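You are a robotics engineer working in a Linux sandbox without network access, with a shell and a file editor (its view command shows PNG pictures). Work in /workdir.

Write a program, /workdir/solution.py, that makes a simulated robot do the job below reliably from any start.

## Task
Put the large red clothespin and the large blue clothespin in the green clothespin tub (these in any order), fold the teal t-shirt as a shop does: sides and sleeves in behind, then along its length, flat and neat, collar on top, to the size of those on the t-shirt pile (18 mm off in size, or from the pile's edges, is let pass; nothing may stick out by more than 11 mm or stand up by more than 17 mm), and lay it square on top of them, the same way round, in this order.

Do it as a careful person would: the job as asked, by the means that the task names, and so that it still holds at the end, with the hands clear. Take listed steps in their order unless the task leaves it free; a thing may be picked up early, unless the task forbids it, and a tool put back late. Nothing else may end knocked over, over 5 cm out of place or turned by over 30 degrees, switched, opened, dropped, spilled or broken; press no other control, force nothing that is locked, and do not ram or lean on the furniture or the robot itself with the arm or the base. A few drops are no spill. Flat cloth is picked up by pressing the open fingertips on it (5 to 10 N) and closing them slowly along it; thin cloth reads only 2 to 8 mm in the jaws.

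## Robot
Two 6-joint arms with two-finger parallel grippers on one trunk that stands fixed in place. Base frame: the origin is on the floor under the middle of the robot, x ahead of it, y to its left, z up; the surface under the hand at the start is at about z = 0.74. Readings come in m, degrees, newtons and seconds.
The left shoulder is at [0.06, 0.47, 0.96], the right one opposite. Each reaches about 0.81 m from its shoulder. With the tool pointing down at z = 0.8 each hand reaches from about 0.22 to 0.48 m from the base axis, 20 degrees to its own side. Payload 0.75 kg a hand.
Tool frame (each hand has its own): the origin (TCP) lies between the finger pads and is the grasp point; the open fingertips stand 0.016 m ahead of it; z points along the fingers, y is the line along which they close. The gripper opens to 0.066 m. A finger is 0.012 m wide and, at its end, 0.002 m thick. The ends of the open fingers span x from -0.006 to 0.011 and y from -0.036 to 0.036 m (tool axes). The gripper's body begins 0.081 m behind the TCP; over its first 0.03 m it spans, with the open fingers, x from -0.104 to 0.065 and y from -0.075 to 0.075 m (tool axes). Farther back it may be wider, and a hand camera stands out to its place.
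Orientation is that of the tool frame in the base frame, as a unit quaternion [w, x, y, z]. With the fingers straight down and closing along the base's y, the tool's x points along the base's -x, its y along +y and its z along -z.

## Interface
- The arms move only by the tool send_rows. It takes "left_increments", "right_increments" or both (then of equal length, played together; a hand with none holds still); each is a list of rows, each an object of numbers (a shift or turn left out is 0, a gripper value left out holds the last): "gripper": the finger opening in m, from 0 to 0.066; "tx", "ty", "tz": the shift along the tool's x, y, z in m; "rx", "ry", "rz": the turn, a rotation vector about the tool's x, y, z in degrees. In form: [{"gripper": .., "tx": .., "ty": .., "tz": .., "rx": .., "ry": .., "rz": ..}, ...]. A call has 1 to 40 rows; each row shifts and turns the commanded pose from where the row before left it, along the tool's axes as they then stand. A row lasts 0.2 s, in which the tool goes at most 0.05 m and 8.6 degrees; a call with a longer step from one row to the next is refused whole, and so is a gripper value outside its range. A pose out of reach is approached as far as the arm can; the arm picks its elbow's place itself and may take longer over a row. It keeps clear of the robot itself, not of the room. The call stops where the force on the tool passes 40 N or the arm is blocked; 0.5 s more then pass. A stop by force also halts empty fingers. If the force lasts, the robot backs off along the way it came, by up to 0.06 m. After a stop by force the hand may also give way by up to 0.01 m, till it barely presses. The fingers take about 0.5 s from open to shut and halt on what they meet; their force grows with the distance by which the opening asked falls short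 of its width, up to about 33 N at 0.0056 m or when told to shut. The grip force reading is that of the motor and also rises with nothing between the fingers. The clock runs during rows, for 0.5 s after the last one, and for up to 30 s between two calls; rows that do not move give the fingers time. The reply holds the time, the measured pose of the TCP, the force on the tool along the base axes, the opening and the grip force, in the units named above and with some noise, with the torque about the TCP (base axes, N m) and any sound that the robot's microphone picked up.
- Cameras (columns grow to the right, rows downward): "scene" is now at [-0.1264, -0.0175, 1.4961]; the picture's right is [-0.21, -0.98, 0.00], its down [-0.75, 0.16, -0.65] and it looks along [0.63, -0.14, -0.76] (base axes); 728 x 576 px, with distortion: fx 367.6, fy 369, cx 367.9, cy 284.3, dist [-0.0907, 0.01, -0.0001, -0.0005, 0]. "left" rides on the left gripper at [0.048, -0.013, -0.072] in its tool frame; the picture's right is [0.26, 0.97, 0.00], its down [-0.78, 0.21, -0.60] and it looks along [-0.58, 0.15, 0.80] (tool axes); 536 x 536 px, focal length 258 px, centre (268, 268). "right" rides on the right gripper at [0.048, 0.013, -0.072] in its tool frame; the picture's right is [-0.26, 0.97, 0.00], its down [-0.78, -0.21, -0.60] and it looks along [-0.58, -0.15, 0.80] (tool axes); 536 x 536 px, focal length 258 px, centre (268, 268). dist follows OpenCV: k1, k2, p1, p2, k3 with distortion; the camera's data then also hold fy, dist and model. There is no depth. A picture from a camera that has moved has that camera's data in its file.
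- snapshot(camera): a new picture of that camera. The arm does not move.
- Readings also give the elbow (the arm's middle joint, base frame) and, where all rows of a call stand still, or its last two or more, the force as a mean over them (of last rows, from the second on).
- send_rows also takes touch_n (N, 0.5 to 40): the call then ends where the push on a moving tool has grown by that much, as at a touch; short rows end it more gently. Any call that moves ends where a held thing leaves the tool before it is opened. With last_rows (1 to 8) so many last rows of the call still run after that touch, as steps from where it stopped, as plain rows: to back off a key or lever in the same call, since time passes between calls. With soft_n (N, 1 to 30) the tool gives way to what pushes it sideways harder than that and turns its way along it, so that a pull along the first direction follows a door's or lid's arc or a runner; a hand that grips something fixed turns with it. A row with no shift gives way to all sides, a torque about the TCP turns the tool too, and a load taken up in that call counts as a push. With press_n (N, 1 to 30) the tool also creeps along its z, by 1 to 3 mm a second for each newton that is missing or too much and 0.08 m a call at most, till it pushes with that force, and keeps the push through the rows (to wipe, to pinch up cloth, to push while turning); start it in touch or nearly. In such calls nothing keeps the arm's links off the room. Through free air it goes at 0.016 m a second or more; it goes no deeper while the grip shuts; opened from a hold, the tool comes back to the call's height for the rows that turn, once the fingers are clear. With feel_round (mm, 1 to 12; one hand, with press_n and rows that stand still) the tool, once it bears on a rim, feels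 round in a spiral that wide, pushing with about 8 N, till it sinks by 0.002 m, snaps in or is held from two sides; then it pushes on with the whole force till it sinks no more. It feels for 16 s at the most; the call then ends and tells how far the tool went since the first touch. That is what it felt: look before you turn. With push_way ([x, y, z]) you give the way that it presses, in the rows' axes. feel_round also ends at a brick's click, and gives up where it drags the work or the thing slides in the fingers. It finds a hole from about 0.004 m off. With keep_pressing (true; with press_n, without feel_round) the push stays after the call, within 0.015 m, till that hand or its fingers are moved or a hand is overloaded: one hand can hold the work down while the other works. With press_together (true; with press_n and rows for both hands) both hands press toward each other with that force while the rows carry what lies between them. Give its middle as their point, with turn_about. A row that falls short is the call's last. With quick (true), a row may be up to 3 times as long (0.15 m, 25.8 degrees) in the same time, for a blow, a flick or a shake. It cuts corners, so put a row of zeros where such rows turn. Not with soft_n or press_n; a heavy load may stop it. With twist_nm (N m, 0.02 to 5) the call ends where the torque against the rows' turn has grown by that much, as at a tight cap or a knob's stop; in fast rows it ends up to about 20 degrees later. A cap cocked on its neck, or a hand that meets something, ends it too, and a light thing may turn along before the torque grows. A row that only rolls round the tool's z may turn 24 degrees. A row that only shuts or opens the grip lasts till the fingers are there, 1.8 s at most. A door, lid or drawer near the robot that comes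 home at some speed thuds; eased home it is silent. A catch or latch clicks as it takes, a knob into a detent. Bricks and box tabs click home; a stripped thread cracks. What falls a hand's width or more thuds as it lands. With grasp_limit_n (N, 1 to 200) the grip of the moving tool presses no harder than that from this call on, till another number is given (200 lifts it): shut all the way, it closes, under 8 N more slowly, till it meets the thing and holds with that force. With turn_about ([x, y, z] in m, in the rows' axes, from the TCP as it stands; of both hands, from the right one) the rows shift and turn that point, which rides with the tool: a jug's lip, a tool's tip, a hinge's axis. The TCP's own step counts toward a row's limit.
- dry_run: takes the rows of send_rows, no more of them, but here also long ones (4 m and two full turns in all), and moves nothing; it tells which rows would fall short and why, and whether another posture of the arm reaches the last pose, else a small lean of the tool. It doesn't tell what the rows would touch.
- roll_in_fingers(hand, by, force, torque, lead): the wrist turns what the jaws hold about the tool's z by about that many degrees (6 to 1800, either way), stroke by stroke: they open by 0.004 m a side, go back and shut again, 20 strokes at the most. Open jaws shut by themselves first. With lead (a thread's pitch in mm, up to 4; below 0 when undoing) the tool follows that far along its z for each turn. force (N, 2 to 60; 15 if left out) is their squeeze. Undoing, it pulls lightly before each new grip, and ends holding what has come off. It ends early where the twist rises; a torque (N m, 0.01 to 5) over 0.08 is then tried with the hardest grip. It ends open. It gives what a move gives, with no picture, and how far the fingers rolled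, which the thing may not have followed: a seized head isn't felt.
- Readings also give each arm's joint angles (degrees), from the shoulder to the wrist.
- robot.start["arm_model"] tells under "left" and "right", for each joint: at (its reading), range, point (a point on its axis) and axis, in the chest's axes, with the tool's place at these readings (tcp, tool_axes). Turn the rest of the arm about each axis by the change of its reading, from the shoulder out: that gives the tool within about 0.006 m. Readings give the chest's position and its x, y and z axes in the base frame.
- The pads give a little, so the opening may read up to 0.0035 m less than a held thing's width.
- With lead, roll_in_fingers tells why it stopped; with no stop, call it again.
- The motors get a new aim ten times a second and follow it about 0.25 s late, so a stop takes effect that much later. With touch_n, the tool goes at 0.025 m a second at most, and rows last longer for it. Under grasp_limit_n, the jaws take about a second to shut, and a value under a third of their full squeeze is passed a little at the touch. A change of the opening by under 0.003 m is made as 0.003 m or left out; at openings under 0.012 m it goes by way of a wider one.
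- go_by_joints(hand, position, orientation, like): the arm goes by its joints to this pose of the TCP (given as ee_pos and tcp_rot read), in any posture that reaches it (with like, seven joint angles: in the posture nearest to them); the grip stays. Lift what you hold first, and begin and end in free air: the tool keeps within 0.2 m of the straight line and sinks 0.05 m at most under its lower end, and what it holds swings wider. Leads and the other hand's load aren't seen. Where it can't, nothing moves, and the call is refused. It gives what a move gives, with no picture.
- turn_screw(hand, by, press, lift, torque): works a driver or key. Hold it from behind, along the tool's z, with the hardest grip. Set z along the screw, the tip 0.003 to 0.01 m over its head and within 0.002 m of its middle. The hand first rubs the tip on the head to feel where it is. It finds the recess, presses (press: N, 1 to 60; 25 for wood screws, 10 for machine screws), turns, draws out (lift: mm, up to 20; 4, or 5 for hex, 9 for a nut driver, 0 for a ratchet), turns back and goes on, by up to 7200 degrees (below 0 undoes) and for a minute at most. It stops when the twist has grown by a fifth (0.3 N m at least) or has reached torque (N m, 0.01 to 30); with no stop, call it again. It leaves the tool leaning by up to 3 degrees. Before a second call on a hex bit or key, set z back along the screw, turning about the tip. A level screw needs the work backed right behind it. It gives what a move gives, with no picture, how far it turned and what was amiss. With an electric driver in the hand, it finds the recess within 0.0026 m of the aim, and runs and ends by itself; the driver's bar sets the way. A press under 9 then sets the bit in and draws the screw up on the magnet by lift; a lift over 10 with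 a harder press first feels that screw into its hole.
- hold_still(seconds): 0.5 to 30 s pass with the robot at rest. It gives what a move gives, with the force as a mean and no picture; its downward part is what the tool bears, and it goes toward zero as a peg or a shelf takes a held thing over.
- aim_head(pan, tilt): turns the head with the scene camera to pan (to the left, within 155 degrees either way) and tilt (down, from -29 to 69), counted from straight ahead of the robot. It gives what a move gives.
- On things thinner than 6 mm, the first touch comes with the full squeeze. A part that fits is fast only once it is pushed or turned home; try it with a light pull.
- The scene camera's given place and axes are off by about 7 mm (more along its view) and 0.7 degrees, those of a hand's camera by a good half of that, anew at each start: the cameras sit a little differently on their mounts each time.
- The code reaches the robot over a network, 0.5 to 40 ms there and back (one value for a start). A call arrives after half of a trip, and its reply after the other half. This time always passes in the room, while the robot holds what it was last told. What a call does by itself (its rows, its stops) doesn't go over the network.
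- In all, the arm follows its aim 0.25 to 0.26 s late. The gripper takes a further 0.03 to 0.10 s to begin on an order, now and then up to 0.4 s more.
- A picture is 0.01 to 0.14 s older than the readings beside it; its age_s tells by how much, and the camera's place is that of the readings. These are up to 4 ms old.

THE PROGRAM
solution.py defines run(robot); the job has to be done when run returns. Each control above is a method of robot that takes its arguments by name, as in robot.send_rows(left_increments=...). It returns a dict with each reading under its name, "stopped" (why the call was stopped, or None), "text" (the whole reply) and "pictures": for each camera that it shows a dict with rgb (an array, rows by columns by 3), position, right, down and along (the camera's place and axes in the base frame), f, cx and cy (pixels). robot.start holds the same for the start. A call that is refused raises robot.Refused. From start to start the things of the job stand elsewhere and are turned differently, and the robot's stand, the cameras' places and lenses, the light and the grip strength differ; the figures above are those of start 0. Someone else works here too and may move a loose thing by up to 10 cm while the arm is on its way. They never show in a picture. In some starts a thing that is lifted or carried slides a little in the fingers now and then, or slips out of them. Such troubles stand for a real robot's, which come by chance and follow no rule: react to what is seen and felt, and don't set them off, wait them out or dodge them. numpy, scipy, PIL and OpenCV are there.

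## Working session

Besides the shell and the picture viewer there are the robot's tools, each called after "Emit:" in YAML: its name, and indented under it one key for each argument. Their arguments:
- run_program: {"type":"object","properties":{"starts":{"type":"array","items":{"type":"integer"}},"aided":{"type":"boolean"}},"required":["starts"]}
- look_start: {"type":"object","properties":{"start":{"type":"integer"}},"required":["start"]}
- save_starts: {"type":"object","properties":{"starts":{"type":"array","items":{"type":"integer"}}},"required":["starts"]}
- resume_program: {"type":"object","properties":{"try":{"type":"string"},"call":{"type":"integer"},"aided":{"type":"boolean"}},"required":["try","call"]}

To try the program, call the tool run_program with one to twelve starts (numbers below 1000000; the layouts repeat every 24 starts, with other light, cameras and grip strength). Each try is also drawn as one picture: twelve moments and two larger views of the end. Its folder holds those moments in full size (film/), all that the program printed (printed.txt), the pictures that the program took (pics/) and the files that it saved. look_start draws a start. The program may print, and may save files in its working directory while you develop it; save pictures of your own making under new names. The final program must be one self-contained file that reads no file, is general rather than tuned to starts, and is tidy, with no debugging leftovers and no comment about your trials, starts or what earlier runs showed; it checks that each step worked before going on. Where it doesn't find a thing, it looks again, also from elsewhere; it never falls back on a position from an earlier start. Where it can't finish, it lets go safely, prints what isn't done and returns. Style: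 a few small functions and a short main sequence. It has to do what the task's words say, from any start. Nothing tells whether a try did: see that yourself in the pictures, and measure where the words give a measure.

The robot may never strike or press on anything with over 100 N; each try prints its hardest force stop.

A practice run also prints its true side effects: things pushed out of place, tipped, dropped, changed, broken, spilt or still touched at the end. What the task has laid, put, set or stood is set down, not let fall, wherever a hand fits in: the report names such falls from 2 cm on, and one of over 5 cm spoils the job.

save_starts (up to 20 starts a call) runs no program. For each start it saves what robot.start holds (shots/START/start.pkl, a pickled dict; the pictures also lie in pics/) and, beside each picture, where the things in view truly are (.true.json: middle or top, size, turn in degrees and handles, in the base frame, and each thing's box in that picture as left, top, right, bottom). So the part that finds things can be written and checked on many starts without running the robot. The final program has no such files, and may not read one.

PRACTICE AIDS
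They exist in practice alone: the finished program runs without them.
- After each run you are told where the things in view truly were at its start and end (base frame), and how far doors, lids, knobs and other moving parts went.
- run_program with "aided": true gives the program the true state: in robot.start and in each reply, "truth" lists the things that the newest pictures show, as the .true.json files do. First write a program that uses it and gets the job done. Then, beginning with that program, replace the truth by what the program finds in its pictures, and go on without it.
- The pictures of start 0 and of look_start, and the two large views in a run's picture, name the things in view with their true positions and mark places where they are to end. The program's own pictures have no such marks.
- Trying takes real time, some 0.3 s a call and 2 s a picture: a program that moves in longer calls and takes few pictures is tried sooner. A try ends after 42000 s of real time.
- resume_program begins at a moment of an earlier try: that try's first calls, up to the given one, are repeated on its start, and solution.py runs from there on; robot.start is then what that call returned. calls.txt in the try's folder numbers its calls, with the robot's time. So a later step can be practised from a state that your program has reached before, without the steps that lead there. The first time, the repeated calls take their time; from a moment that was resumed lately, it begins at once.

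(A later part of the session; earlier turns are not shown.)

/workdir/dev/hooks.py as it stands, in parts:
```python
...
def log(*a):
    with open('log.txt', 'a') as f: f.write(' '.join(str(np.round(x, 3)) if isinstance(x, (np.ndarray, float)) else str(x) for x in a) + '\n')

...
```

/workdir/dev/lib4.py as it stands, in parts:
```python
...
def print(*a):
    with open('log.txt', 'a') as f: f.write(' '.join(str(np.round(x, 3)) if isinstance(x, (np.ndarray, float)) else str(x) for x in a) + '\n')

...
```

View /tmp/m.png

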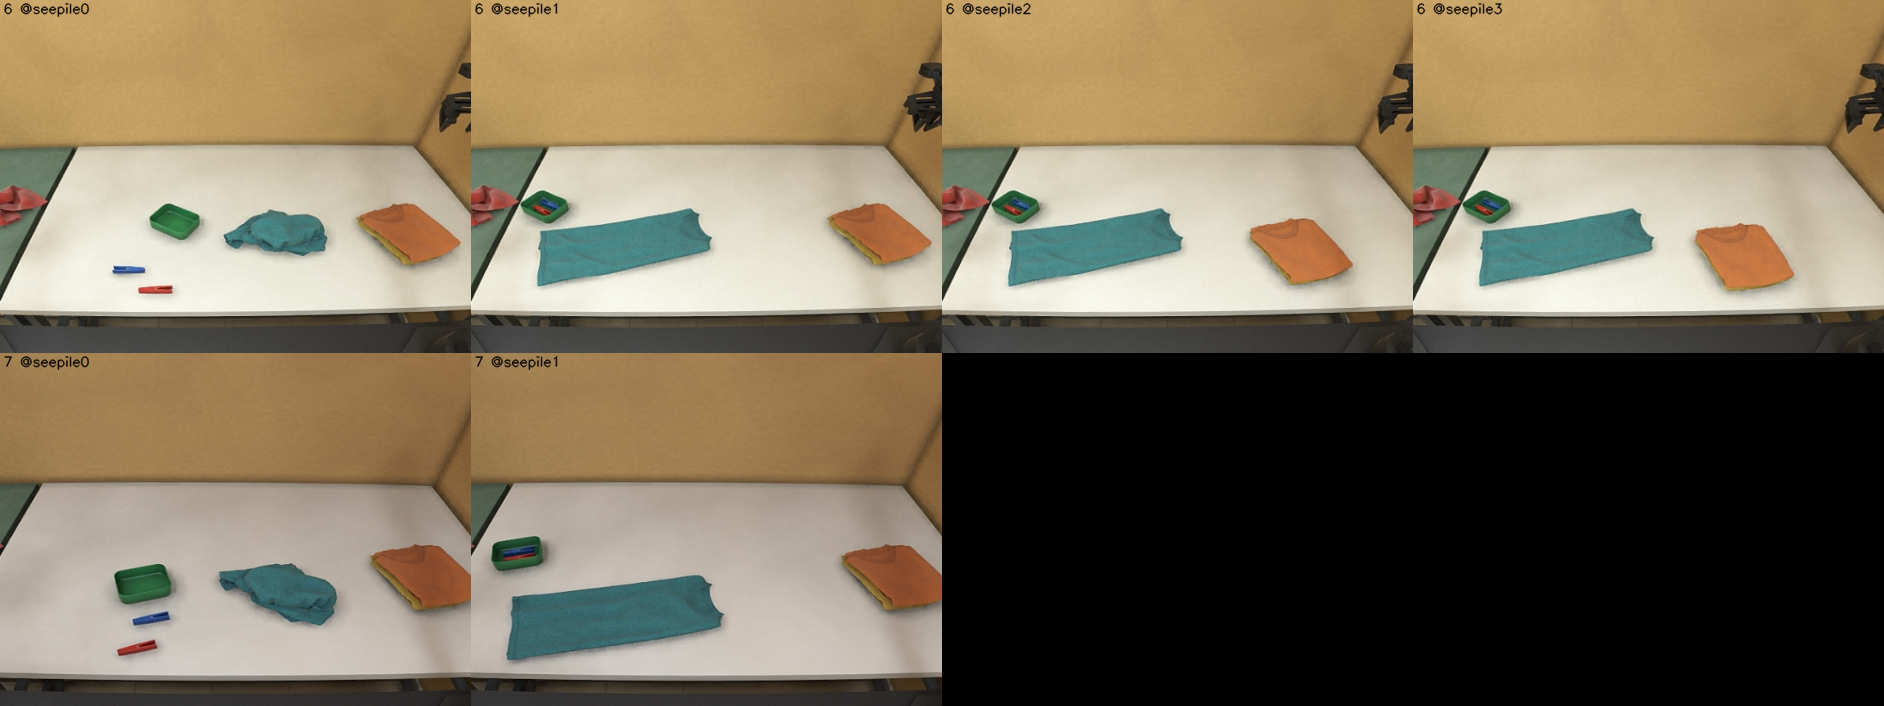

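View /workdir/runs/028_start7/film.png

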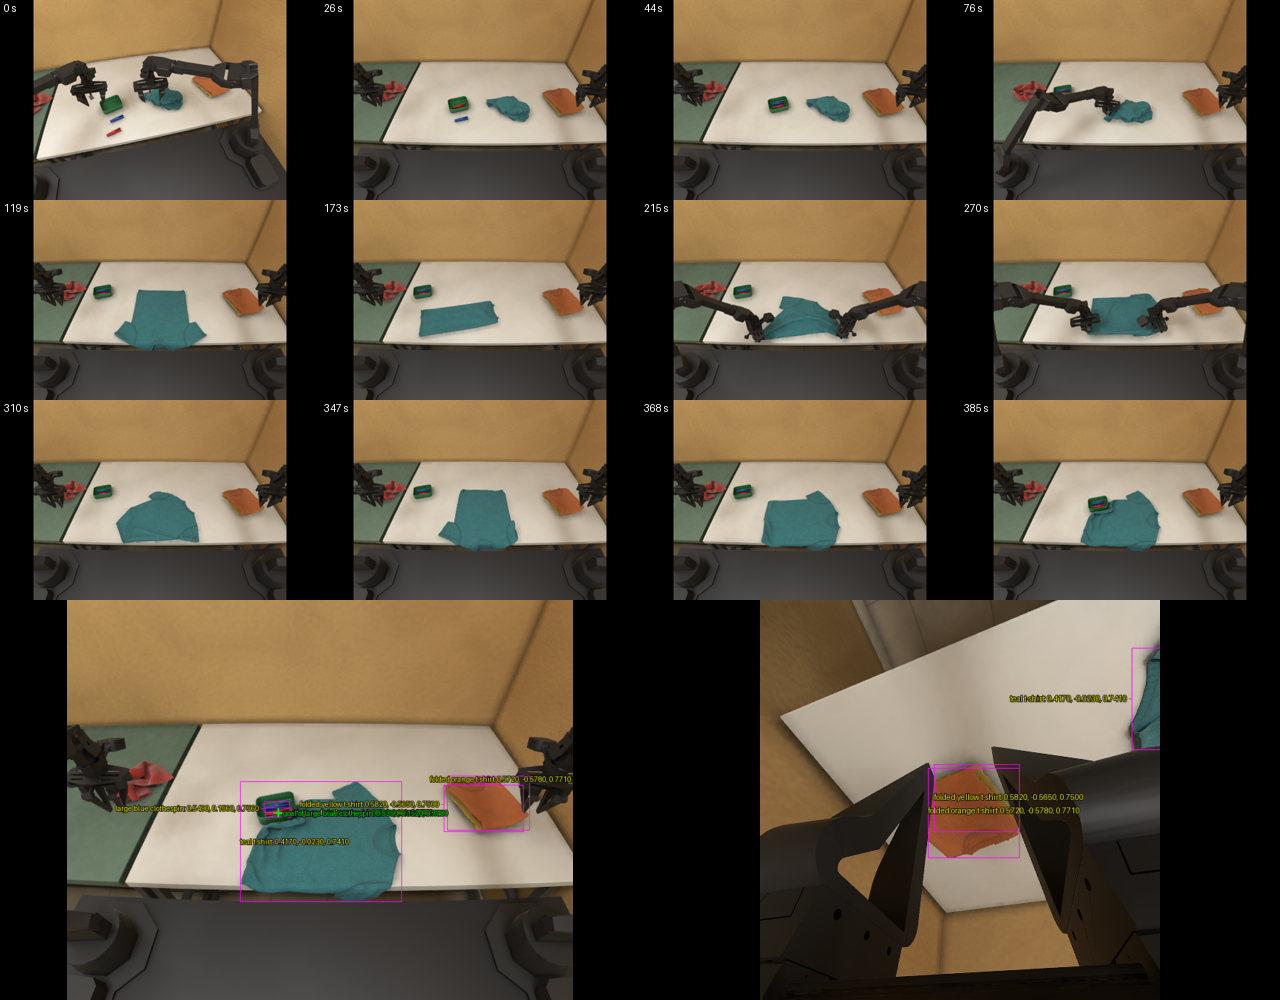

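```bash
cd /workdir && sed -n 222,275p runs/028_start6/log.txt | grep -v "PILE s" | cut -c1-260; grep -n "PILE d" runs/028_start6/log.txt | cut -c1-130
```

```text
<< box [[0.533, -0.587, 0.0], 22.62]
>> push_pile [[[0.533, -0.587, 0.0], 22.62], [[0.463, -0.385, 0.0], 15.926], 15, 0.003]
#111 t=215.8 r=2485 r [ 0.486 -0.531  0.783] [106  -7  12] err=[-12  -4 -95] F=[-0.3, 0.3, -4.6] w=0.066
#112 t=216.7 r=2486 r [ 0.49  -0.532  0.86 ] [106  -8  12] err=[ -9  -4 -19] F=[0.4, -0.6, -4.3] w=0.066
#113 t=220.0 r=2489 r [ 0.602 -0.596  1.111] [ 1 21 -7] err=[ 2  3 -9] F=[-13.9, 2.9, -6.8] w=0.066
#114 snap scene seepile2 own=[[0.478, 0.394, 0.742], [0.382, 0.37, 0.742], [0.586, 0.051, 0.741], [0.468, -0.005, 0.751]] neck=[0.577, -0.065, 0.742] open=0.52 top=0.762  [0.007 0.007 0.   ]
<< box [[0.463, -0.408, 0.0], 18.083]
>> push_pile [[[0.463, -0.408, 0.0], 18.083], [[0.433, -0.296, 0.0], 11.698], 15, 0.003]
#115 t=227.7 r=2498 r [ 0.445 -0.447  0.861] [102  -6  12] err=[-10  -6 -18] F=[0.2, -0.8, -5.0] w=0.066
#116 t=231.2 r=2501 r [ 0.604 -0.589  1.11 ] [ 2 21 -7] err=[  4  11 -10] F=[-13.2, 2.3, -7.7] w=0.066
#117 snap scene seepile3 own=[[0.478, 0.394, 0.742], [0.382, 0.37, 0.742], [0.586, 0.051, 0.741], [0.468, -0.005, 0.751]] neck=[0.577, -0.065, 0.742] open=0.52 top=0.762  [0.007 0.007 0.   ]
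<< box [[0.442, -0.325, 0.0], 12.171]
>> push_pile [[[0.442, -0.325, 0.0], 12.171], [[0.408, -0.198, 0.0], 17], 15, 0.003]
#118 t=239.8 r=2511 r [ 0.444 -0.349  0.82 ] [107  -8  11] err=[-12 -12 -58] F=[0.3, -0.7, -4.6] w=0.066
#119 t=240.5 r=2512 r [ 0.448 -0.347  0.859] [107  -8  12] err=[ -8 -10 -20] F=[-0.1, -0.1, -5.0] w=0.066
#120 t=243.8 r=2514 r [ 0.604 -0.59   1.111] [ 2 21 -7] err=[ 4 10 -9] F=[-14.6, 2.5, -8.1] w=0.066
#121 snap scene seepile4 own=[[0.478, 0.394, 0.742], [0.382, 0.37, 0.742], [0.586, 0.051, 0.741], [0.468, -0.005, 0.751]] neck=[0.577, -0.065, 0.742] open=0.52 top=0.762  [0.007 0.007 0.   ]
<< box [[0.418, -0.235, 0.0], 12.171]
>> push_pile [[[0.418, -0.235, 0.0], 12.171], [[0.408, -0.198, 0.0], 17], 15, 0.003]
#122 t=251.4 r=2522 r [ 0.459 -0.342  0.856] [107  -8  12] err=[-10  -9 -23] F=[0.6, -0.8, -3.7] w=0.066
#123 t=255.0 r=2524 r [ 0.603 -0.591  1.111] [ 2 21 -7] err=[ 3  9 -9] F=[-14.4, 2.6, -7.7] w=0.066
#124 snap scene seepile5 own=[[0.478, 0.394, 0.742], [0.382, 0.37, 0.742], [0.586, 0.051, 0.741], [0.468, -0.005, 0.751]] neck=[0.577, -0.065, 0.742] open=0.52 top=0.762  [0.007 0.007 0.   ]
<< box [[0.418, -0.234, 0.0], 12.407]
>> push_pile [[[0.418, -0.234, 0.0], 12.407], [[0.408, -0.198, 0.0], 17], 15, 0.003]
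#125 t=262.4 r=2531 r [ 0.458 -0.342  0.856] [107  -8  11] err=[-10  -9 -22] F=[-0.4, -0.8, -4.0] w=0.066
#126 t=265.8 r=2534 r [ 0.602 -0.591  1.112] [ 2 21 -7] err=[ 2  9 -8] F=[-14.4, 2.7, -7.8] w=0.066
#127 snap scene seepile6 own=[[0.478, 0.394, 0.742], [0.382, 0.37, 0.742], [0.586, 0.051, 0.741], [0.468, -0.005, 0.751]] neck=[0.577, -0.065, 0.742] open=0.52 top=0.762  [0.007 0.007 0.   ]
<< box [[0.418, -0.234, 0.0], 12.407]
>> lay_on_pile [['[..]', -74.697, [0.5, 0.141, 0.0]], [[0.418, -0.234, 0.0], 12.407]]
>> take_middle [-74.697, [0.5, 0.141, 0.0]]
#128 t=271.3 r=2555 l [0.546 0.164 0.762] [-164   -8   -7] err=[ -4   7 -25] F=[6.2, -3.8, 5.5] w=0.0581
#128 t=271.3 r=2555 r [0.432 0.113 0.767] [23 41 25] err=[ -9  -8 -23] F=[-4.2, -8.6, 11.4] w=0.06
#129 snap right takemiddleR0 
<< tips_aside -0.005
#130 snap left takemiddleL0 
<< tips_aside 0.003
#131 t=273.3 r=2630 l [0.55  0.159 0.762] [-164   -6   -8] err=[ 4  5 -4] F=[-4.8, 2.6, 17.6] w=0.0072
#131 t=273.3 r=2630 r [0.441 0.118 0.764] [22 43 27] err=[ 0 -5 -1] F=[1.0, 1.8, 14.3] w=0.0061
#132 t=278.2 r=2748 l [0.459 0.005 1.044] [-92  25 -18] err=[  0   2 -30] F=[-8.6, 12.2, -5.6] w=0.0068
#132 t=278.2 r=2748 r [ 0.467 -0.128  1.044] [109  10  59] err=[ -3   4 -25] F=[-7.2, -2.7, -0.9] w=0.0057
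#133 t=284.8 r=2882 l [ 0.318 -0.184  0.808] [-82  22 -30] err=[  9   5 -14] F=[-3.1, 12.4, 8.2] w=0.0072
#133 t=284.8 r=2882 r [ 0.336 -0.327  0.813] [107 -10  56] err=[-6 -3 -6] F=[4.6, 4.7, 0.0] w=0.0057
#134 snap scene d0 own=[[0.524, -0.183, 0.772], [0.555, -0.308, 0.753], [0.46, -0.244, 0.787], [0.472, -0.263, 0.797]] neck=[0.526, -0.238, 0.786] open=0.26 top=0.819  [0.007 0.007 0.   ]
   PILE d0 {'orange': [[0.399, -0.24, 0.771], -77.0, 0, [0.761, 0.781]], 'yellow': [[0.415, -0.236, 0.75], -77.0, 0, [0.738, 0.762]]}
PACKET d0 R [ -72  -98 -105 -106  -93] L [-7 29 48 92 99] near [ 46  15 -88 -94 -87] far [123 136 100  94  98]
HANDS d0 {'left': [[0.3092, -0.1886, 0.8228, -82.8248, 21.9881, -30.44], [0.3181, -0.1839, 0.8084, -82.3151, 21.558, -29.5252], 0.0072], 'right': [[0.3418, -0.3235, 0.819, 106.8901, -7.7045, 58.3065], [0.3358, -0.3266, 0.813, 107.016, -9.6616, 56.0235], 0.0057
#135 snap left d0L 
#136 snap right d0R 
#137 t=287.0 r=2965 l [ 0.449 -0.152  0.948] [-94  35 -40] err=[ -2  -2 -52] F=[1.7, -3.7, -3.3] w=0.0068
270:   PILE d0 {'orange': [[0.399, -0.24, 0.771], -77.0, 0, [0.761, 0.781]], 'yellow': [[0.415, -0.236, 0.75], -77.0, 0, [0.738, 0
280:   PILE d1 {'orange': [[0.377, -0.248, 0.771], -74.0, 0, [0.761, 0.781]], 'yellow': [[0.407, -0.238, 0.75], -76.0, 0, [0.738, 
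290:   PILE d2 {'orange': [[0.367, -0.251, 0.771], -74.0, 0, [0.761, 0.781]], 'yellow': [[0.397, -0.241, 0.75], -76.0, 0, [0.738, 
300:   PILE d3 {'orange': [[0.357, -0.256, 0.771], -72.0, 0, [0.761, 0.781]], 'yellow': [[0.387, -0.246, 0.75], -73.0, 0, [0.738, 
310:   PILE d4 {'orange': [[0.348, -0.261, 0.771], -71.0, 0, [0.761, 0.781]], 'yellow': [[0.378, -0.25, 0.75], -72.0, 0, [0.738, 0
320:   PILE d5 {'orange': [[0.336, -0.268, 0.771], -69.0, 0, [0.761, 0.781]], 'yellow': [[0.366, -0.258, 0.75], -71.0, 0, [0.738, 
330:   PILE d6 {'orange': [[0.33, -0.271, 0.771], -69.0, 0, [0.761, 0.781]], 'yellow': [[0.36, -0.261, 0.75], -70.0, 0, [0.738, 0.
```

```bash
cd /workdir && cat > /tmp/q9.py <<'E'
import sys,re,glob,numpy as np
run='028'
U=lambda a:np.array([np.cos(np.radians(a)),np.sin(np.radians(a))])
names=dict(d0='w13',d1='w21',d2='sk+18',d3='sk-18',d4='r10',d5='r34',d6='w29',pulled='w25',end2='',pulledb='redo',end2b='')
for s in sorted([int(d.split('start')[-1]) for d in glob.glob(f'/workdir/runs/{run}_start*')]):
    L=open(f'/workdir/runs/{run}_start{s}/log.txt').read()
    for tag,nm in names.items():
        m=re.search(rf'snap scene {tag} own=(\[\[.*?\]\]) neck=(\[.*?\]) open=\S+ top=(\S+)',L)
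        if not m: continue
        P=eval(re.search(rf'PILE {tag} (.*)',L)[1]); c=np.array(P['orange'][0][:2]); a=P['orange'][1]+90
        F=lambda p:np.round((np.array(p)[...,:2]-c)@np.c_[U(a),U(a+90)]*1000).astype(int)
        b=eval(re.findall(r'<< box (.*)',L[:m.start()])[-1])
        pk=re.search(rf'PACKET {tag} R \[(.*?)\] L \[(.*?)\]',L); R,Le=[list(map(int,x.split())) for x in pk.groups()]
        h=re.search(rf'HANDS {tag} (.*)',L); hs=''
        if h:
            H=eval(h[1]); e={k:(np.array(v[1][:3])-v[0][:3])*1000 for k,v in H.items()}
            hs=f"span err {(e['left'][:2]-e['right'][:2])@U(a+90):4.0f} du err {(e['left'][:2]-e['right'][:2])@U(a):4.0f} z {e['left'][2]:4.0f}{e['right'][2]:4.0f} w {H['left'][2]*1000:.1f} {H['right'][2]*1000:.1f}"
        own=F(eval(m[1]))
        print(f"{s:2d} {tag:7s} {nm:5s} neck {str(F(eval(m[2]))):10s} hem {own[0][1]:4d}{own[1][1]:4d} sh {own[2][1]:4d}{own[3][1]:4d} top {m[3]:5s} R{R[3]:5d}{R[4]:5d} L{Le[3]:4d}{Le[4]:4d} w {Le[4]-R[4]} pile {str(F(b[0])):8s}",hs)
    print()
E
python3 /tmp/q9.py
```

```text
 0 d0      w13   neck [102  -3]  hem   37 -66 sh   18 -17 top 0.832 R -115 -116 L 107 108 w 224 pile [-3 -6]  span err   -8 du err    6 z   -1   0 w 5.3 4.6
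 0 d1      w21   neck [103  -1]  hem   35 -67 sh   13 -16 top 0.83  R -114 -115 L 121 113 w 228 pile [-3 -6]  span err  -10 du err    3 z   -1  -0 w 5.3 4.6
 0 d2      sk+18 neck [103 -19]  hem    7 -79 sh    0 -26 top 0.83  R -118 -111 L 107 110 w 221 pile [-2 -7]  span err  -11 du err    2 z   -1   1 w 5.2 4.6
 0 d3      sk-18 neck [96 12]    hem   42 -74 sh   10   1 top 0.831 R -114 -113 L 137  99 w 212 pile [-2 -7]  span err  -12 du err    8 z    1   0 w 5.2 4.4
 0 d4      r10   neck [106  -3]  hem   24 -90 sh   -6 -10 top 0.831 R -123 -118 L 129 111 w 229 pile [-2 -7]  span err  -10 du err    5 z   -1   3 w 5.2 4.4
 0 d5      r34   neck [101   0]  hem   20 -69 sh   -7  -4 top 0.831 R -109 -103 L 122 117 w 220 pile [-2 -7]  span err   -9 du err    3 z   -0   5 w 5.0 4.3
 0 d6      w29   neck [104  -4]  hem   28 -76 sh   -9  -7 top 0.829 R -115 -110 L 123 122 w 232 pile [-2 -7]  span err  -12 du err    5 z   -0   2 w 5.0 4.3
 0 pulled  w25   neck [104  -1]  hem   19 -75 sh   -6  -8 top 0.826 R -115 -111 L 131 108 w 219 pile [-2 -7]  span err  -17 du err    6 z    1   5 w 5.0 4.2
 0 end2          neck [102  -1]  hem   18 -80 sh   -3  -8 top 0.81  R -114 -106 L 131 106 w 212 pile [-2 -7]  
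 0 pulledb redo  neck [90 -6]    hem   41-101 sh  -55 -29 top 0.824 R -126 -111 L  95  97 w 208 pile [-3 -4]  span err  -19 du err   14 z   -4   6 w 4.7 4.6
 0 end2b         neck [90 -6]    hem   41-103 sh  -57 -29 top 0.818 R -128 -102 L  96  97 w 199 pile [-3 -4]  

 1 d0      w13   neck [105  14]  hem   72 -21 sh   36 -32 top 0.824 R -102 -103 L 116 120 w 223 pile [-5 -3]  span err   -4 du err    1 z   -1   1 w 6.7 6.7
 1 d1      w21   neck [105  23]  hem   77 -16 sh   40 -18 top 0.825 R  -98 -100 L 131 130 w 230 pile [-5 -3]  span err   -8 du err    0 z    1   0 w 6.7 6.5
 1 d2      sk+18 neck [105   4]  hem   57 -38 sh   22 -29 top 0.825 R -115 -118 L 114 113 w 231 pile [-5 -3]  span err   -8 du err   -2 z    1   1 w 6.5 6.2
 1 d3      sk-18 neck [105  39]  hem   92  -8 sh   43   0 top 0.825 R  -93  -93 L 146 132 w 225 pile [-5 -3]  span err   -9 du err    4 z    1   2 w 6.5 3.8
 1 d4      r10   neck [107  22]  hem   79 -34 sh   27 -10 top 0.828 R -109 -112 L 134 130 w 242 pile [-5 -3]  span err  -10 du err   -1 z    1   6 w 6.2 3.6
 1 d5      r34   neck [107  19]  hem   73 -22 sh   20  -3 top 0.824 R -101 -102 L 133 128 w 230 pile [-5 -3]  span err   -8 du err    1 z    0   0 w 6.0 3.6
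 1 d6      w29   neck [106  16]  hem   76 -19 sh   21   2 top 0.825 R -103 -104 L 134 126 w 230 pile [-5 -3]  span err  -11 du err    1 z    3   1 w 4.8 3.4
 1 pulled  w25   neck [106  -3]  hem   76 -46 sh   -5 -13 top 0.823 R -122 -119 L 121 111 w 230 pile [-5 -3]  span err  -14 du err   -0 z    6   1 w 4.6 2.9
 1 end2          neck [104  -3]  hem   78 -47 sh   -3 -14 top 0.814 R -121 -116 L 124 111 w 227 pile [-5 -3]  
 1 pulledb redo  neck [98  0]    hem   -4 -20 sh   24 -58 top 0.827 R -111 -101 L  98  97 w 198 pile [-8 -5]  span err  -17 du err    0 z    5   7 w 6.0 4.8
 1 end2b         neck [92 -4]    hem   -4 -26 sh   24 -59 top 0.813 R -113  -90 L 100  97 w 187 pile [-8 -5]  

 3 d0      w13   neck [118 -10]  hem   65 -20 sh   15 -20 top 0.828 R -111 -113 L 116 111 w 224 pile [2 0]    span err   -1 du err    4 z   -9  -0 w 6.9 6.4
 3 d1      w21   neck [116  -8]  hem   78 -23 sh    8   2 top 0.828 R -115 -108 L 126 129 w 237 pile [2 0]    span err   -5 du err    5 z   -7   0 w 6.4 6.4
 3 d2      sk+18 neck [113 -30]  hem   70 -39 sh   -4  -6 top 0.829 R -116 -117 L 118 123 w 240 pile [2 0]    span err   -6 du err   -0 z   -7   1 w 6.2 6.3
 3 d3      sk-18 neck [118   4]  hem   99 -15 sh   13  28 top 0.828 R -104 -106 L 142 147 w 253 pile [2 0]    span err   -6 du err    9 z   -9   0 w 6.2 6.2
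 3 d4      r10   neck [118 -11]  hem   76 -34 sh    1  18 top 0.833 R -113 -111 L 131 135 w 246 pile [2 0]    span err   -5 du err    4 z   -8   5 w 3.8 6.2
 3 d5      r34   neck [118 -11]  hem   71 -26 sh    1  16 top 0.832 R -111 -111 L 131 136 w 247 pile [2 0]    span err   -4 du err    3 z   -7   5 w 3.6 5.0
 3 d6      w29   neck [114 -12]  hem   86 -26 sh    0  24 top 0.829 R -112 -113 L 135 140 w 253 pile [2 0]    span err  -10 du err    6 z   -6  -0 w 3.6 5.0
 3 pulled  w25   neck [110 -28]  hem   68 -41 sh  -13  19 top 0.827 R -116 -116 L 123 128 w 244 pile [4 1]    span err  -12 du err    7 z   -5   5 w 3.5 4.8
 3 end2          neck [108 -29]  hem   68 -41 sh  -13  20 top 0.811 R -120 -112 L 127 130 w 242 pile [4 1]    

 4 d0      w13   neck [76 12]    hem   73 -76 sh   45 -17 top 0.83  R -107 -105 L  93 102 w 207 pile [-6  0]  span err   -6 du err    3 z    2   2 w 4.5 4.0
 4 d1      w21   neck [92 21]    hem   76 -87 sh   40 -20 top 0.821 R -107 -108 L 119 109 w 217 pile [-6  0]  span err   -4 du err    2 z   -4   3 w 4.5 3.8
 4 d2      sk+18 neck [91 14]    hem   61 -96 sh   35 -19 top 0.822 R -114  -98 L 111 109 w 207 pile [-6  0]  span err   -5 du err    2 z   -3   5 w 4.3 3.8
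 4 d3      sk-18 neck [100  49]  hem   92 -83 sh   44  -4 top 0.821 R -103 -105 L 137 119 w 224 pile [-5  0]  span err   -2 du err    4 z   -3   1 w 4.2 3.5
 4 d4      r10   neck [96 31]    hem   72-101 sh   24 -15 top 0.823 R -109 -109 L 127 109 w 218 pile [-5  0]  span err   -5 du err    2 z   -2   5 w 4.2 3.4
 4 d5      r34   neck [101  28]  hem   60 -80 sh   11 -15 top 0.823 R -103 -105 L 125 107 w 212 pile [-5  0]  span err   -1 du err    4 z   -1   1 w 4.0 3.4
 4 d6      w29   neck [90 25]    hem   78 -99 sh   10  -5 top 0.823 R -109 -112 L 120 111 w 223 pile [-5  0]  span err   -7 du err    3 z   -1   4 w 3.8 3.2
 4 pulled  w25   neck [91 21]    hem   78-101 sh    0 -10 top 0.82  R -109 -114 L 122 104 w 218 pile [-5  0]  span err   -7 du err    5 z    1   7 w 3.8 3.0
 4 end2          neck [90 29]    hem   84-102 sh   -2 -11 top 0.81  R -109 -115 L 124 106 w 221 pile [-5  0]  
 4 pulledb redo  neck [86 18]    hem  -13 -59 sh  -22 -38 top 0.829 R  -99  -92 L  87  73 w 165 pile [-9  0]  span err  -15 du err    4 z    1  12 w 6.2 4.8
 4 end2b         neck [86 10]    hem  -11 -61 sh  -26 -39 top 0.82  R -102  -84 L  93  75 w 159 pile [-9  0]  

 5 d0      w13   neck [120 -28]  hem   80 -40 sh    8 -28 top 0.829 R -110 -100 L 111 115 w 215 pile [-3  1]  span err   -4 du err    7 z   -4   6 w 6.2 5.5
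 5 d1      w21   neck [119 -26]  hem   80 -32 sh   12 -24 top 0.828 R -104  -96 L 114 117 w 213 pile [-3  1]  span err   -7 du err    6 z   -4   5 w 6.2 5.5
 5 d2      sk+18 neck [111 -43]  hem   62 -50 sh    0 -33 top 0.825 R -105 -100 L  98  99 w 199 pile [-3  1]  span err   -9 du err    3 z   -1   1 w 6.2 5.3
 5 d3      sk-18 neck [121  -5]  hem   85 -20 sh   21  -5 top 0.823 R -109 -104 L 124 131 w 235 pile [-3  1]  span err   -7 du err   12 z   -4   1 w 6.2 5.3
 5 d4      r10   neck [117 -26]  hem   73 -41 sh    0 -12 top 0.824 R -105  -98 L 113 117 w 215 pile [-3  1]  span err   -8 du err    7 z    0   0 w 6.2 5.3
 5 d5      r34   neck [119 -18]  hem   60 -36 sh    5 -13 top 0.822 R -104  -96 L 104 108 w 204 pile [-1  2]  span err   -6 du err    8 z   -3  -0 w 6.2 5.1
 5 d6      w29   neck [118 -14]  hem   65 -37 sh    7  -5 top 0.824 R -105  -97 L 109 114 w 211 pile [-1  2]  span err  -10 du err    6 z   -3   1 w 6.2 5.1
 5 pulled  w25   neck [119 -14]  hem   60 -36 sh    4  -5 top 0.819 R -105  -94 L 107 113 w 207 pile [7 3]    span err  -12 du err   10 z   -1   0 w 6.2 4.4
 5 end2          neck [118 -18]  hem   61 -36 sh    4  -5 top 0.811 R -103  -93 L 108 113 w 206 pile [7 3]    
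 5 pulledb redo  neck [103 -12]  hem   95 -47 sh  -67 -55 top 0.835 R -130 -118 L 136 136 w 254 pile [ 3 -1]  span err  -10 du err    9 z   -1   2 w 6.2 5.1
 5 end2b         neck [ 99 -15]  hem   95 -47 sh  -67 -54 top 0.825 R -120 -102 L 136 136 w 238 pile [ 3 -1]  

 6 d0      w13   neck [124 -27]  hem   27-101 sh  -18 -39 top 0.819 R -106  -93 L  92  99 w 192 pile [20  2]  span err    4 du err   16 z  -14  -6 w 7.2 5.7
 6 d1      w21   neck [138 -25]  hem   35-106 sh  -12 -25 top 0.819 R -100  -84 L  98 110 w 194 pile [43  2]  span err    1 du err   13 z  -13  -5 w 7.2 5.3
 6 d2      sk+18 neck [142 -41]  hem   18-117 sh  -14 -35 top 0.819 R  -99  -89 L  98  92 w 181 pile [54  2]  span err    1 du err    8 z  -13  -5 w 6.8 5.3
 6 d3      sk-18 neck [158 -13]  hem   38 -94 sh    1 -13 top 0.817 R  -88  -59 L 124 110 w 169 pile [65  2]  span err    2 du err   20 z  -13  -8 w 7.2 4.9
 6 d4      r10   neck [160 -31]  hem   32-100 sh  -18 -27 top 0.819 R  -86  -67 L 127 104 w 171 pile [75  3]  span err    3 du err   13 z  -11  -6 w 6.8 4.9
 6 d5      r34   neck [176 -34]  hem   23-104 sh   -9 -25 top 0.818 R  -82  -65 L 125 114 w 179 pile [89  2]  span err   -1 du err   16 z   -9  -7 w 4.9 4.9
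 6 d6      w29   neck [182 -33]  hem   24-110 sh  -21 -13 top 0.819 R  -78  -65 L 127 116 w 181 pile [95  3]  span err   -3 du err   13 z  -11  -5 w 4.6 4.2
 6 pulled  w25   neck [201 -61]  hem   10-137 sh  -52 -28 top 0.815 R -100  -94 L 110 106 w 200 pile [117   3] span err   -0 du err   23 z   -8  -4 w 3.8 3.8
 6 end2          neck [214 -78]  hem   -5-151 sh  -63 -39 top 0.811 R -102  -71 L 129 132 w 203 pile [109 -16] 


10 d0      w13   neck [113 -17]  hem   75 -29 sh   29 -44 top 0.822 R -101 -103 L 101 106 w 209 pile [-6 -1]  span err   -1 du err    8 z   -6   1 w 4.4 4.8
10 d1      w21   neck [111 -17]  hem   68 -29 sh   25 -33 top 0.823 R -103 -103 L  99 102 w 205 pile [-6 -1]  span err   -4 du err    9 z   -6   3 w 4.4 4.8
10 d2      sk+18 neck [110 -25]  hem   53 -39 sh   19 -34 top 0.825 R -106 -100 L  95  96 w 196 pile [-6 -1]  span err   -6 du err    4 z   -5   6 w 4.4 4.8
10 d3      sk-18 neck [114   4]  hem   89 -28 sh   34 -12 top 0.821 R  -98  -98 L 120 126 w 224 pile [-6 -1]  span err   -4 du err   13 z   -5   2 w 4.1 4.4
10 d4      r10   neck [112 -10]  hem   86 -65 sh   14 -14 top 0.826 R -105 -103 L 114 120 w 223 pile [-6 -1]  span err   -6 du err    8 z   -5   8 w 4.1 4.4
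10 d5      r34   neck [114  -5]  hem   73 -43 sh   15 -12 top 0.821 R -107 -106 L 115 120 w 226 pile [-6 -1]  span err   -4 du err   11 z   -3   3 w 4.1 4.4
10 d6      w29   neck [109 -11]  hem   84 -57 sh   12 -13 top 0.822 R -107 -105 L 115 119 w 224 pile [-6 -1]  span err   -7 du err    7 z   -3   4 w 4.1 4.1
10 pulled  w25   neck [102 -27]  hem   67 -77 sh   -6 -23 top 0.82  R -110 -105 L 104 110 w 215 pile [-6 -1]  span err  -12 du err   14 z    2   7 w 3.7 3.7
10 end2          neck [ 96 -29]  hem   69 -81 sh   -6 -24 top 0.815 R -112 -107 L 104 108 w 215 pile [-6 -1]  
10 pulledb redo  neck [94  0]    hem   -1 -33 sh  -12 -14 top 0.83  R -107 -115 L 113  93 w 208 pile [-3 -4]  span err  -11 du err    8 z   -3   9 w 4.8 6.8
10 end2b         neck [92  0]    hem   -1 -35 sh  -10 -18 top 0.818 R -109 -113 L 113  92 w 205 pile [-3 -4]  


16 d0      w13   neck [118  -4]  hem   60 -22 sh   12 -17 top 0.831 R -100  -98 L 109 117 w 215 pile [1 2]    span err  -11 du err    2 z    4   2 w 6.1 7.0
16 d1      w21   neck [114  -2]  hem   72 -23 sh   14 -10 top 0.831 R -100  -98 L 115 123 w 221 pile [1 2]    span err  -14 du err    2 z    5   0 w 5.8 7.0
16 d2      sk+18 neck [113 -17]  hem   70 -36 sh    9 -19 top 0.832 R -107 -100 L  44 113 w 213 pile [1 2]    span err  -14 du err   -2 z    5   1 w 5.8 7.0
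16 d3      sk-18 neck [116  14]  hem   93 -12 sh   28   9 top 0.829 R  -92  -89 L 139 141 w 230 pile [1 2]    span err  -14 du err    8 z    5   0 w 5.5 7.0
16 d4      r10   neck [116  -2]  hem   87 -38 sh   22  -1 top 0.831 R -105 -104 L 125 133 w 237 pile [1 2]    span err  -12 du err    4 z    1  -0 w 5.5 6.7
16 d5      r34   neck [119  -4]  hem   83 -27 sh   28   2 top 0.826 R -102 -102 L 126 133 w 235 pile [1 2]    span err  -11 du err    4 z    5  -1 w 5.2 6.7
16 d6      w29   neck [115   6]  hem   94 -30 sh   33  13 top 0.828 R  -99  -98 L  51 143 w 241 pile [1 2]    span err  -11 du err    2 z    5   1 w 5.2 6.4

17 d0      w13   neck [121 -19]  hem   33 -31 sh  -10 -58 top 0.831 R  -98  -98 L  37  90 w 188 pile [ 0 -4]  span err   -8 du err   10 z   -1   1 w 5.3 5.0
17 d1      w21   neck [120 -14]  hem   50 -46 sh   -5 -46 top 0.829 R -102 -104 L 104 105 w 209 pile [ 0 -4]  span err  -12 du err    6 z    2   0 w 5.3 5.0
17 d2      sk+18 neck [115 -20]  hem   35 -50 sh   -8 -46 top 0.828 R -108 -109 L  95  96 w 205 pile [ 0 -4]  span err  -13 du err   -1 z   -0   1 w 5.0 5.0
17 d3      sk-18 neck [122  11]  hem   60 -37 sh    5 -23 top 0.826 R  -91  -92 L 123 128 w 220 pile [ 0 -4]  span err  -10 du err   12 z    1  -0 w 5.0 4.7
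17 d4      r10   neck [121 -10]  hem   46 -54 sh  -11 -31 top 0.831 R -106 -110 L 107 113 w 223 pile [ 1 -4]  span err  -12 du err    6 z   -1   4 w 5.0 4.7
17 d5      r34   neck [121 -17]  hem   33 -40 sh   -6 -35 top 0.827 R -103 -106 L 104 108 w 214 pile [ 1 -4]  span err  -10 du err    8 z   -0  -0 w 4.7 4.7
17 d6      w29   neck [116  -9]  hem   45 -52 sh   -5 -27 top 0.827 R -106 -110 L 110 117 w 227 pile [ 1 -4]  span err  -16 du err    5 z    3   1 w 4.7 4.7
17 pulled  w25   neck [115 -10]  hem   45 -50 sh   -5 -23 top 0.825 R -108 -110 L 112 118 w 228 pile [ 4 -3]  span err  -21 du err    7 z    5   3 w 4.7 4.7
17 end2          neck [110 -13]  hem   43 -57 sh   -6 -27 top 0.812 R -108 -101 L 116 118 w 219 pile [ 5 -7]  
17 pulledb redo  neck [106  -5]  hem   20 -20 sh   12 -60 top 0.83  R -102 -102 L  96  94 w 196 pile [ 2 -3]  span err  -20 du err    8 z    5   6 w 5.9 5.3
17 end2b         neck [101 -10]  hem   19 -25 sh   11 -60 top 0.813 R -103  -95 L  97  91 w 186 pile [ 2 -4]  

23 d0      w13   neck [110  27]  hem   55 -59 sh   16 -31 top 0.828 R  -95  -93 L 111 112 w 205 pile [2 1]    span err   -6 du err    7 z   -5   1 w 6.4 3.8
23 d1      w21   neck [107  32]  hem   54 -52 sh   19 -29 top 0.827 R  -99 -100 L 119 116 w 216 pile [2 1]    span err   -4 du err    9 z   -5   0 w 6.1 3.8
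23 d2      sk+18 neck [105  13]  hem   41 -64 sh   11 -36 top 0.827 R -108 -105 L 100  97 w 202 pile [2 1]    span err   -5 du err    6 z   -6   3 w 6.1 3.8
23 d3      sk-18 neck [102  50]  hem   85 -50 sh   25 -14 top 0.827 R  -94  -95 L 141 134 w 229 pile [2 1]    span err   -8 du err   11 z   -5   2 w 6.1 3.5
23 d4      r10   neck [104  28]  hem   64 -70 sh    6 -25 top 0.827 R -111 -113 L 120 123 w 236 pile [2 1]    span err   -6 du err    8 z   -6   6 w 6.1 3.5
23 d5      r34   neck [106  27]  hem   64 -58 sh   12 -19 top 0.826 R -103 -104 L 118 119 w 223 pile [2 1]    span err   -4 du err    9 z   -4   2 w 5.2 3.2
23 d6      w29   neck [111  23]  hem   64 -66 sh    7 -21 top 0.826 R -111 -113 L 121 123 w 236 pile [2 1]    span err   -7 du err    8 z   -4   3 w 5.2 3.2
23 pulled  w25   neck [104  21]  hem   61 -69 sh    6 -22 top 0.822 R -114 -115 L 119 122 w 237 pile [3 2]    span err   -9 du err   13 z   -3   6 w 5.2 2.9
23 end2          neck [103  19]  hem   64 -75 sh    4 -21 top 0.812 R -116 -115 L 124 125 w 240 pile [3 2]    
23 pulledb redo  neck [110  -5]  hem   41 -21 sh    9 -42 top 0.837 R -123 -120 L  99 102 w 222 pile [ 0 -1]  span err   -9 du err   11 z   -3   6 w 5.2 6.1
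23 end2b         neck [109  -4]  hem   42 -22 sh    9 -42 top 0.821 R -114  -99 L 108 109 w 208 pile [ 0 -1]  
```

```bash
cd /workdir && COLS=9 RES=0.0016 python3 dev/pk.py 028 0,1,3,4,5,10,17,23 d0,d1,d2,d3,d4,d5,d6,pulled,end2
```

```text
(no output)
```

View /tmp/m.png

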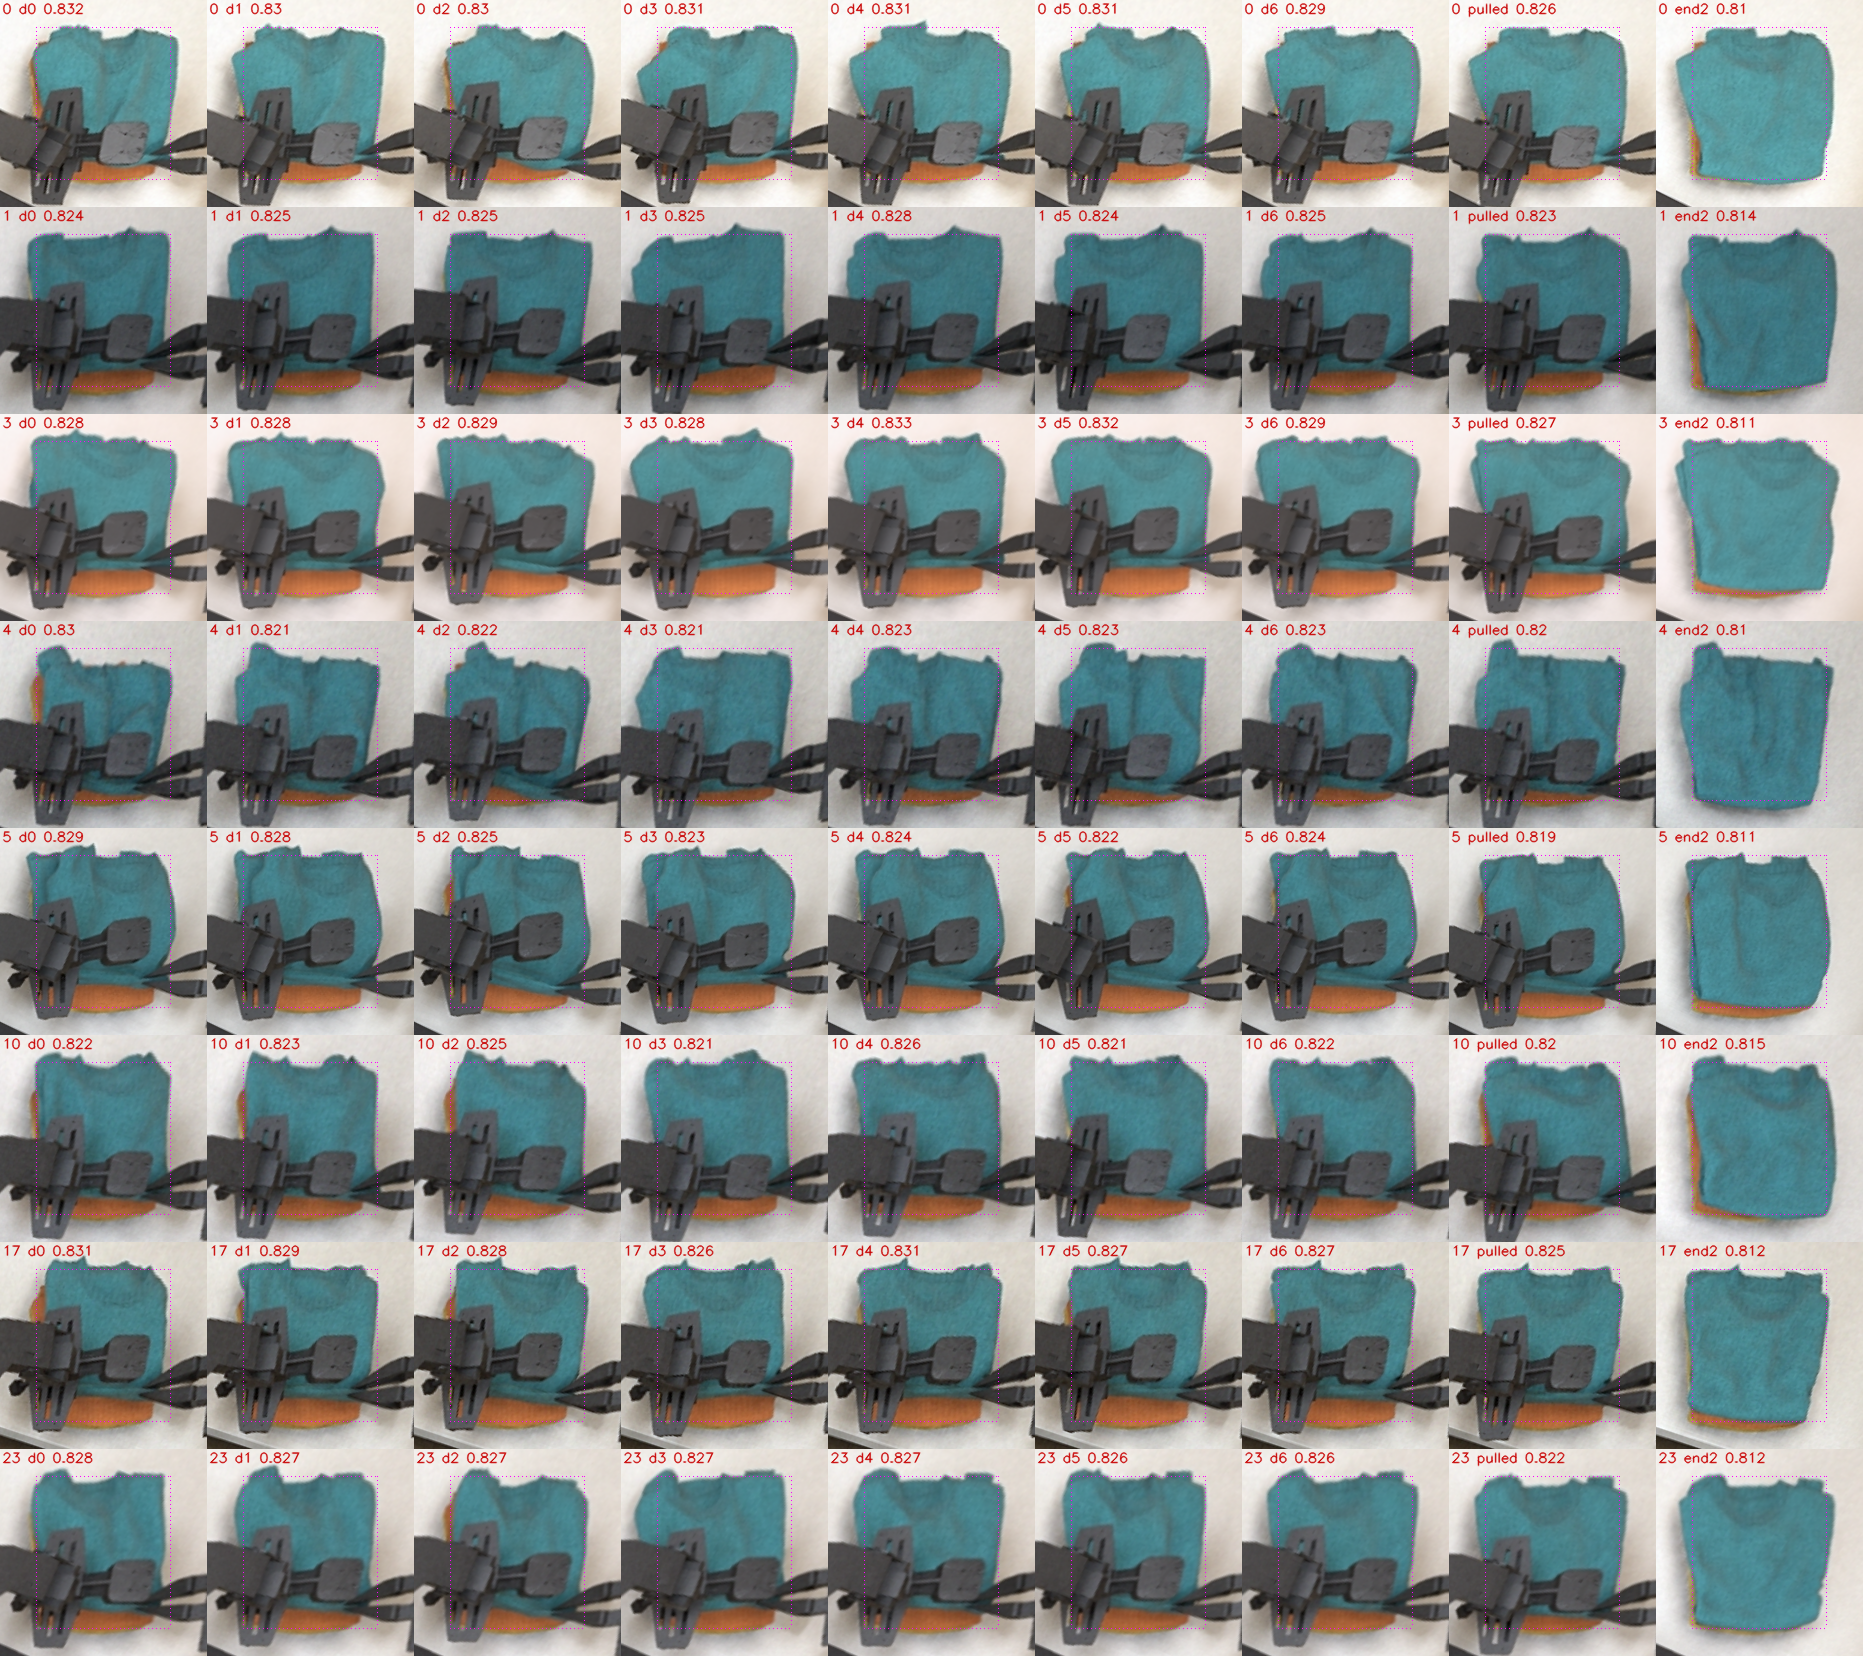

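```bash
cd /workdir && python3 dev/view.py 028 0,5,6,17 @d1L,@d2L,@d3L,@d1R,@d2R,@d3R 0 0.4 0 0.4 0.00128
```

```text
(no output)
```

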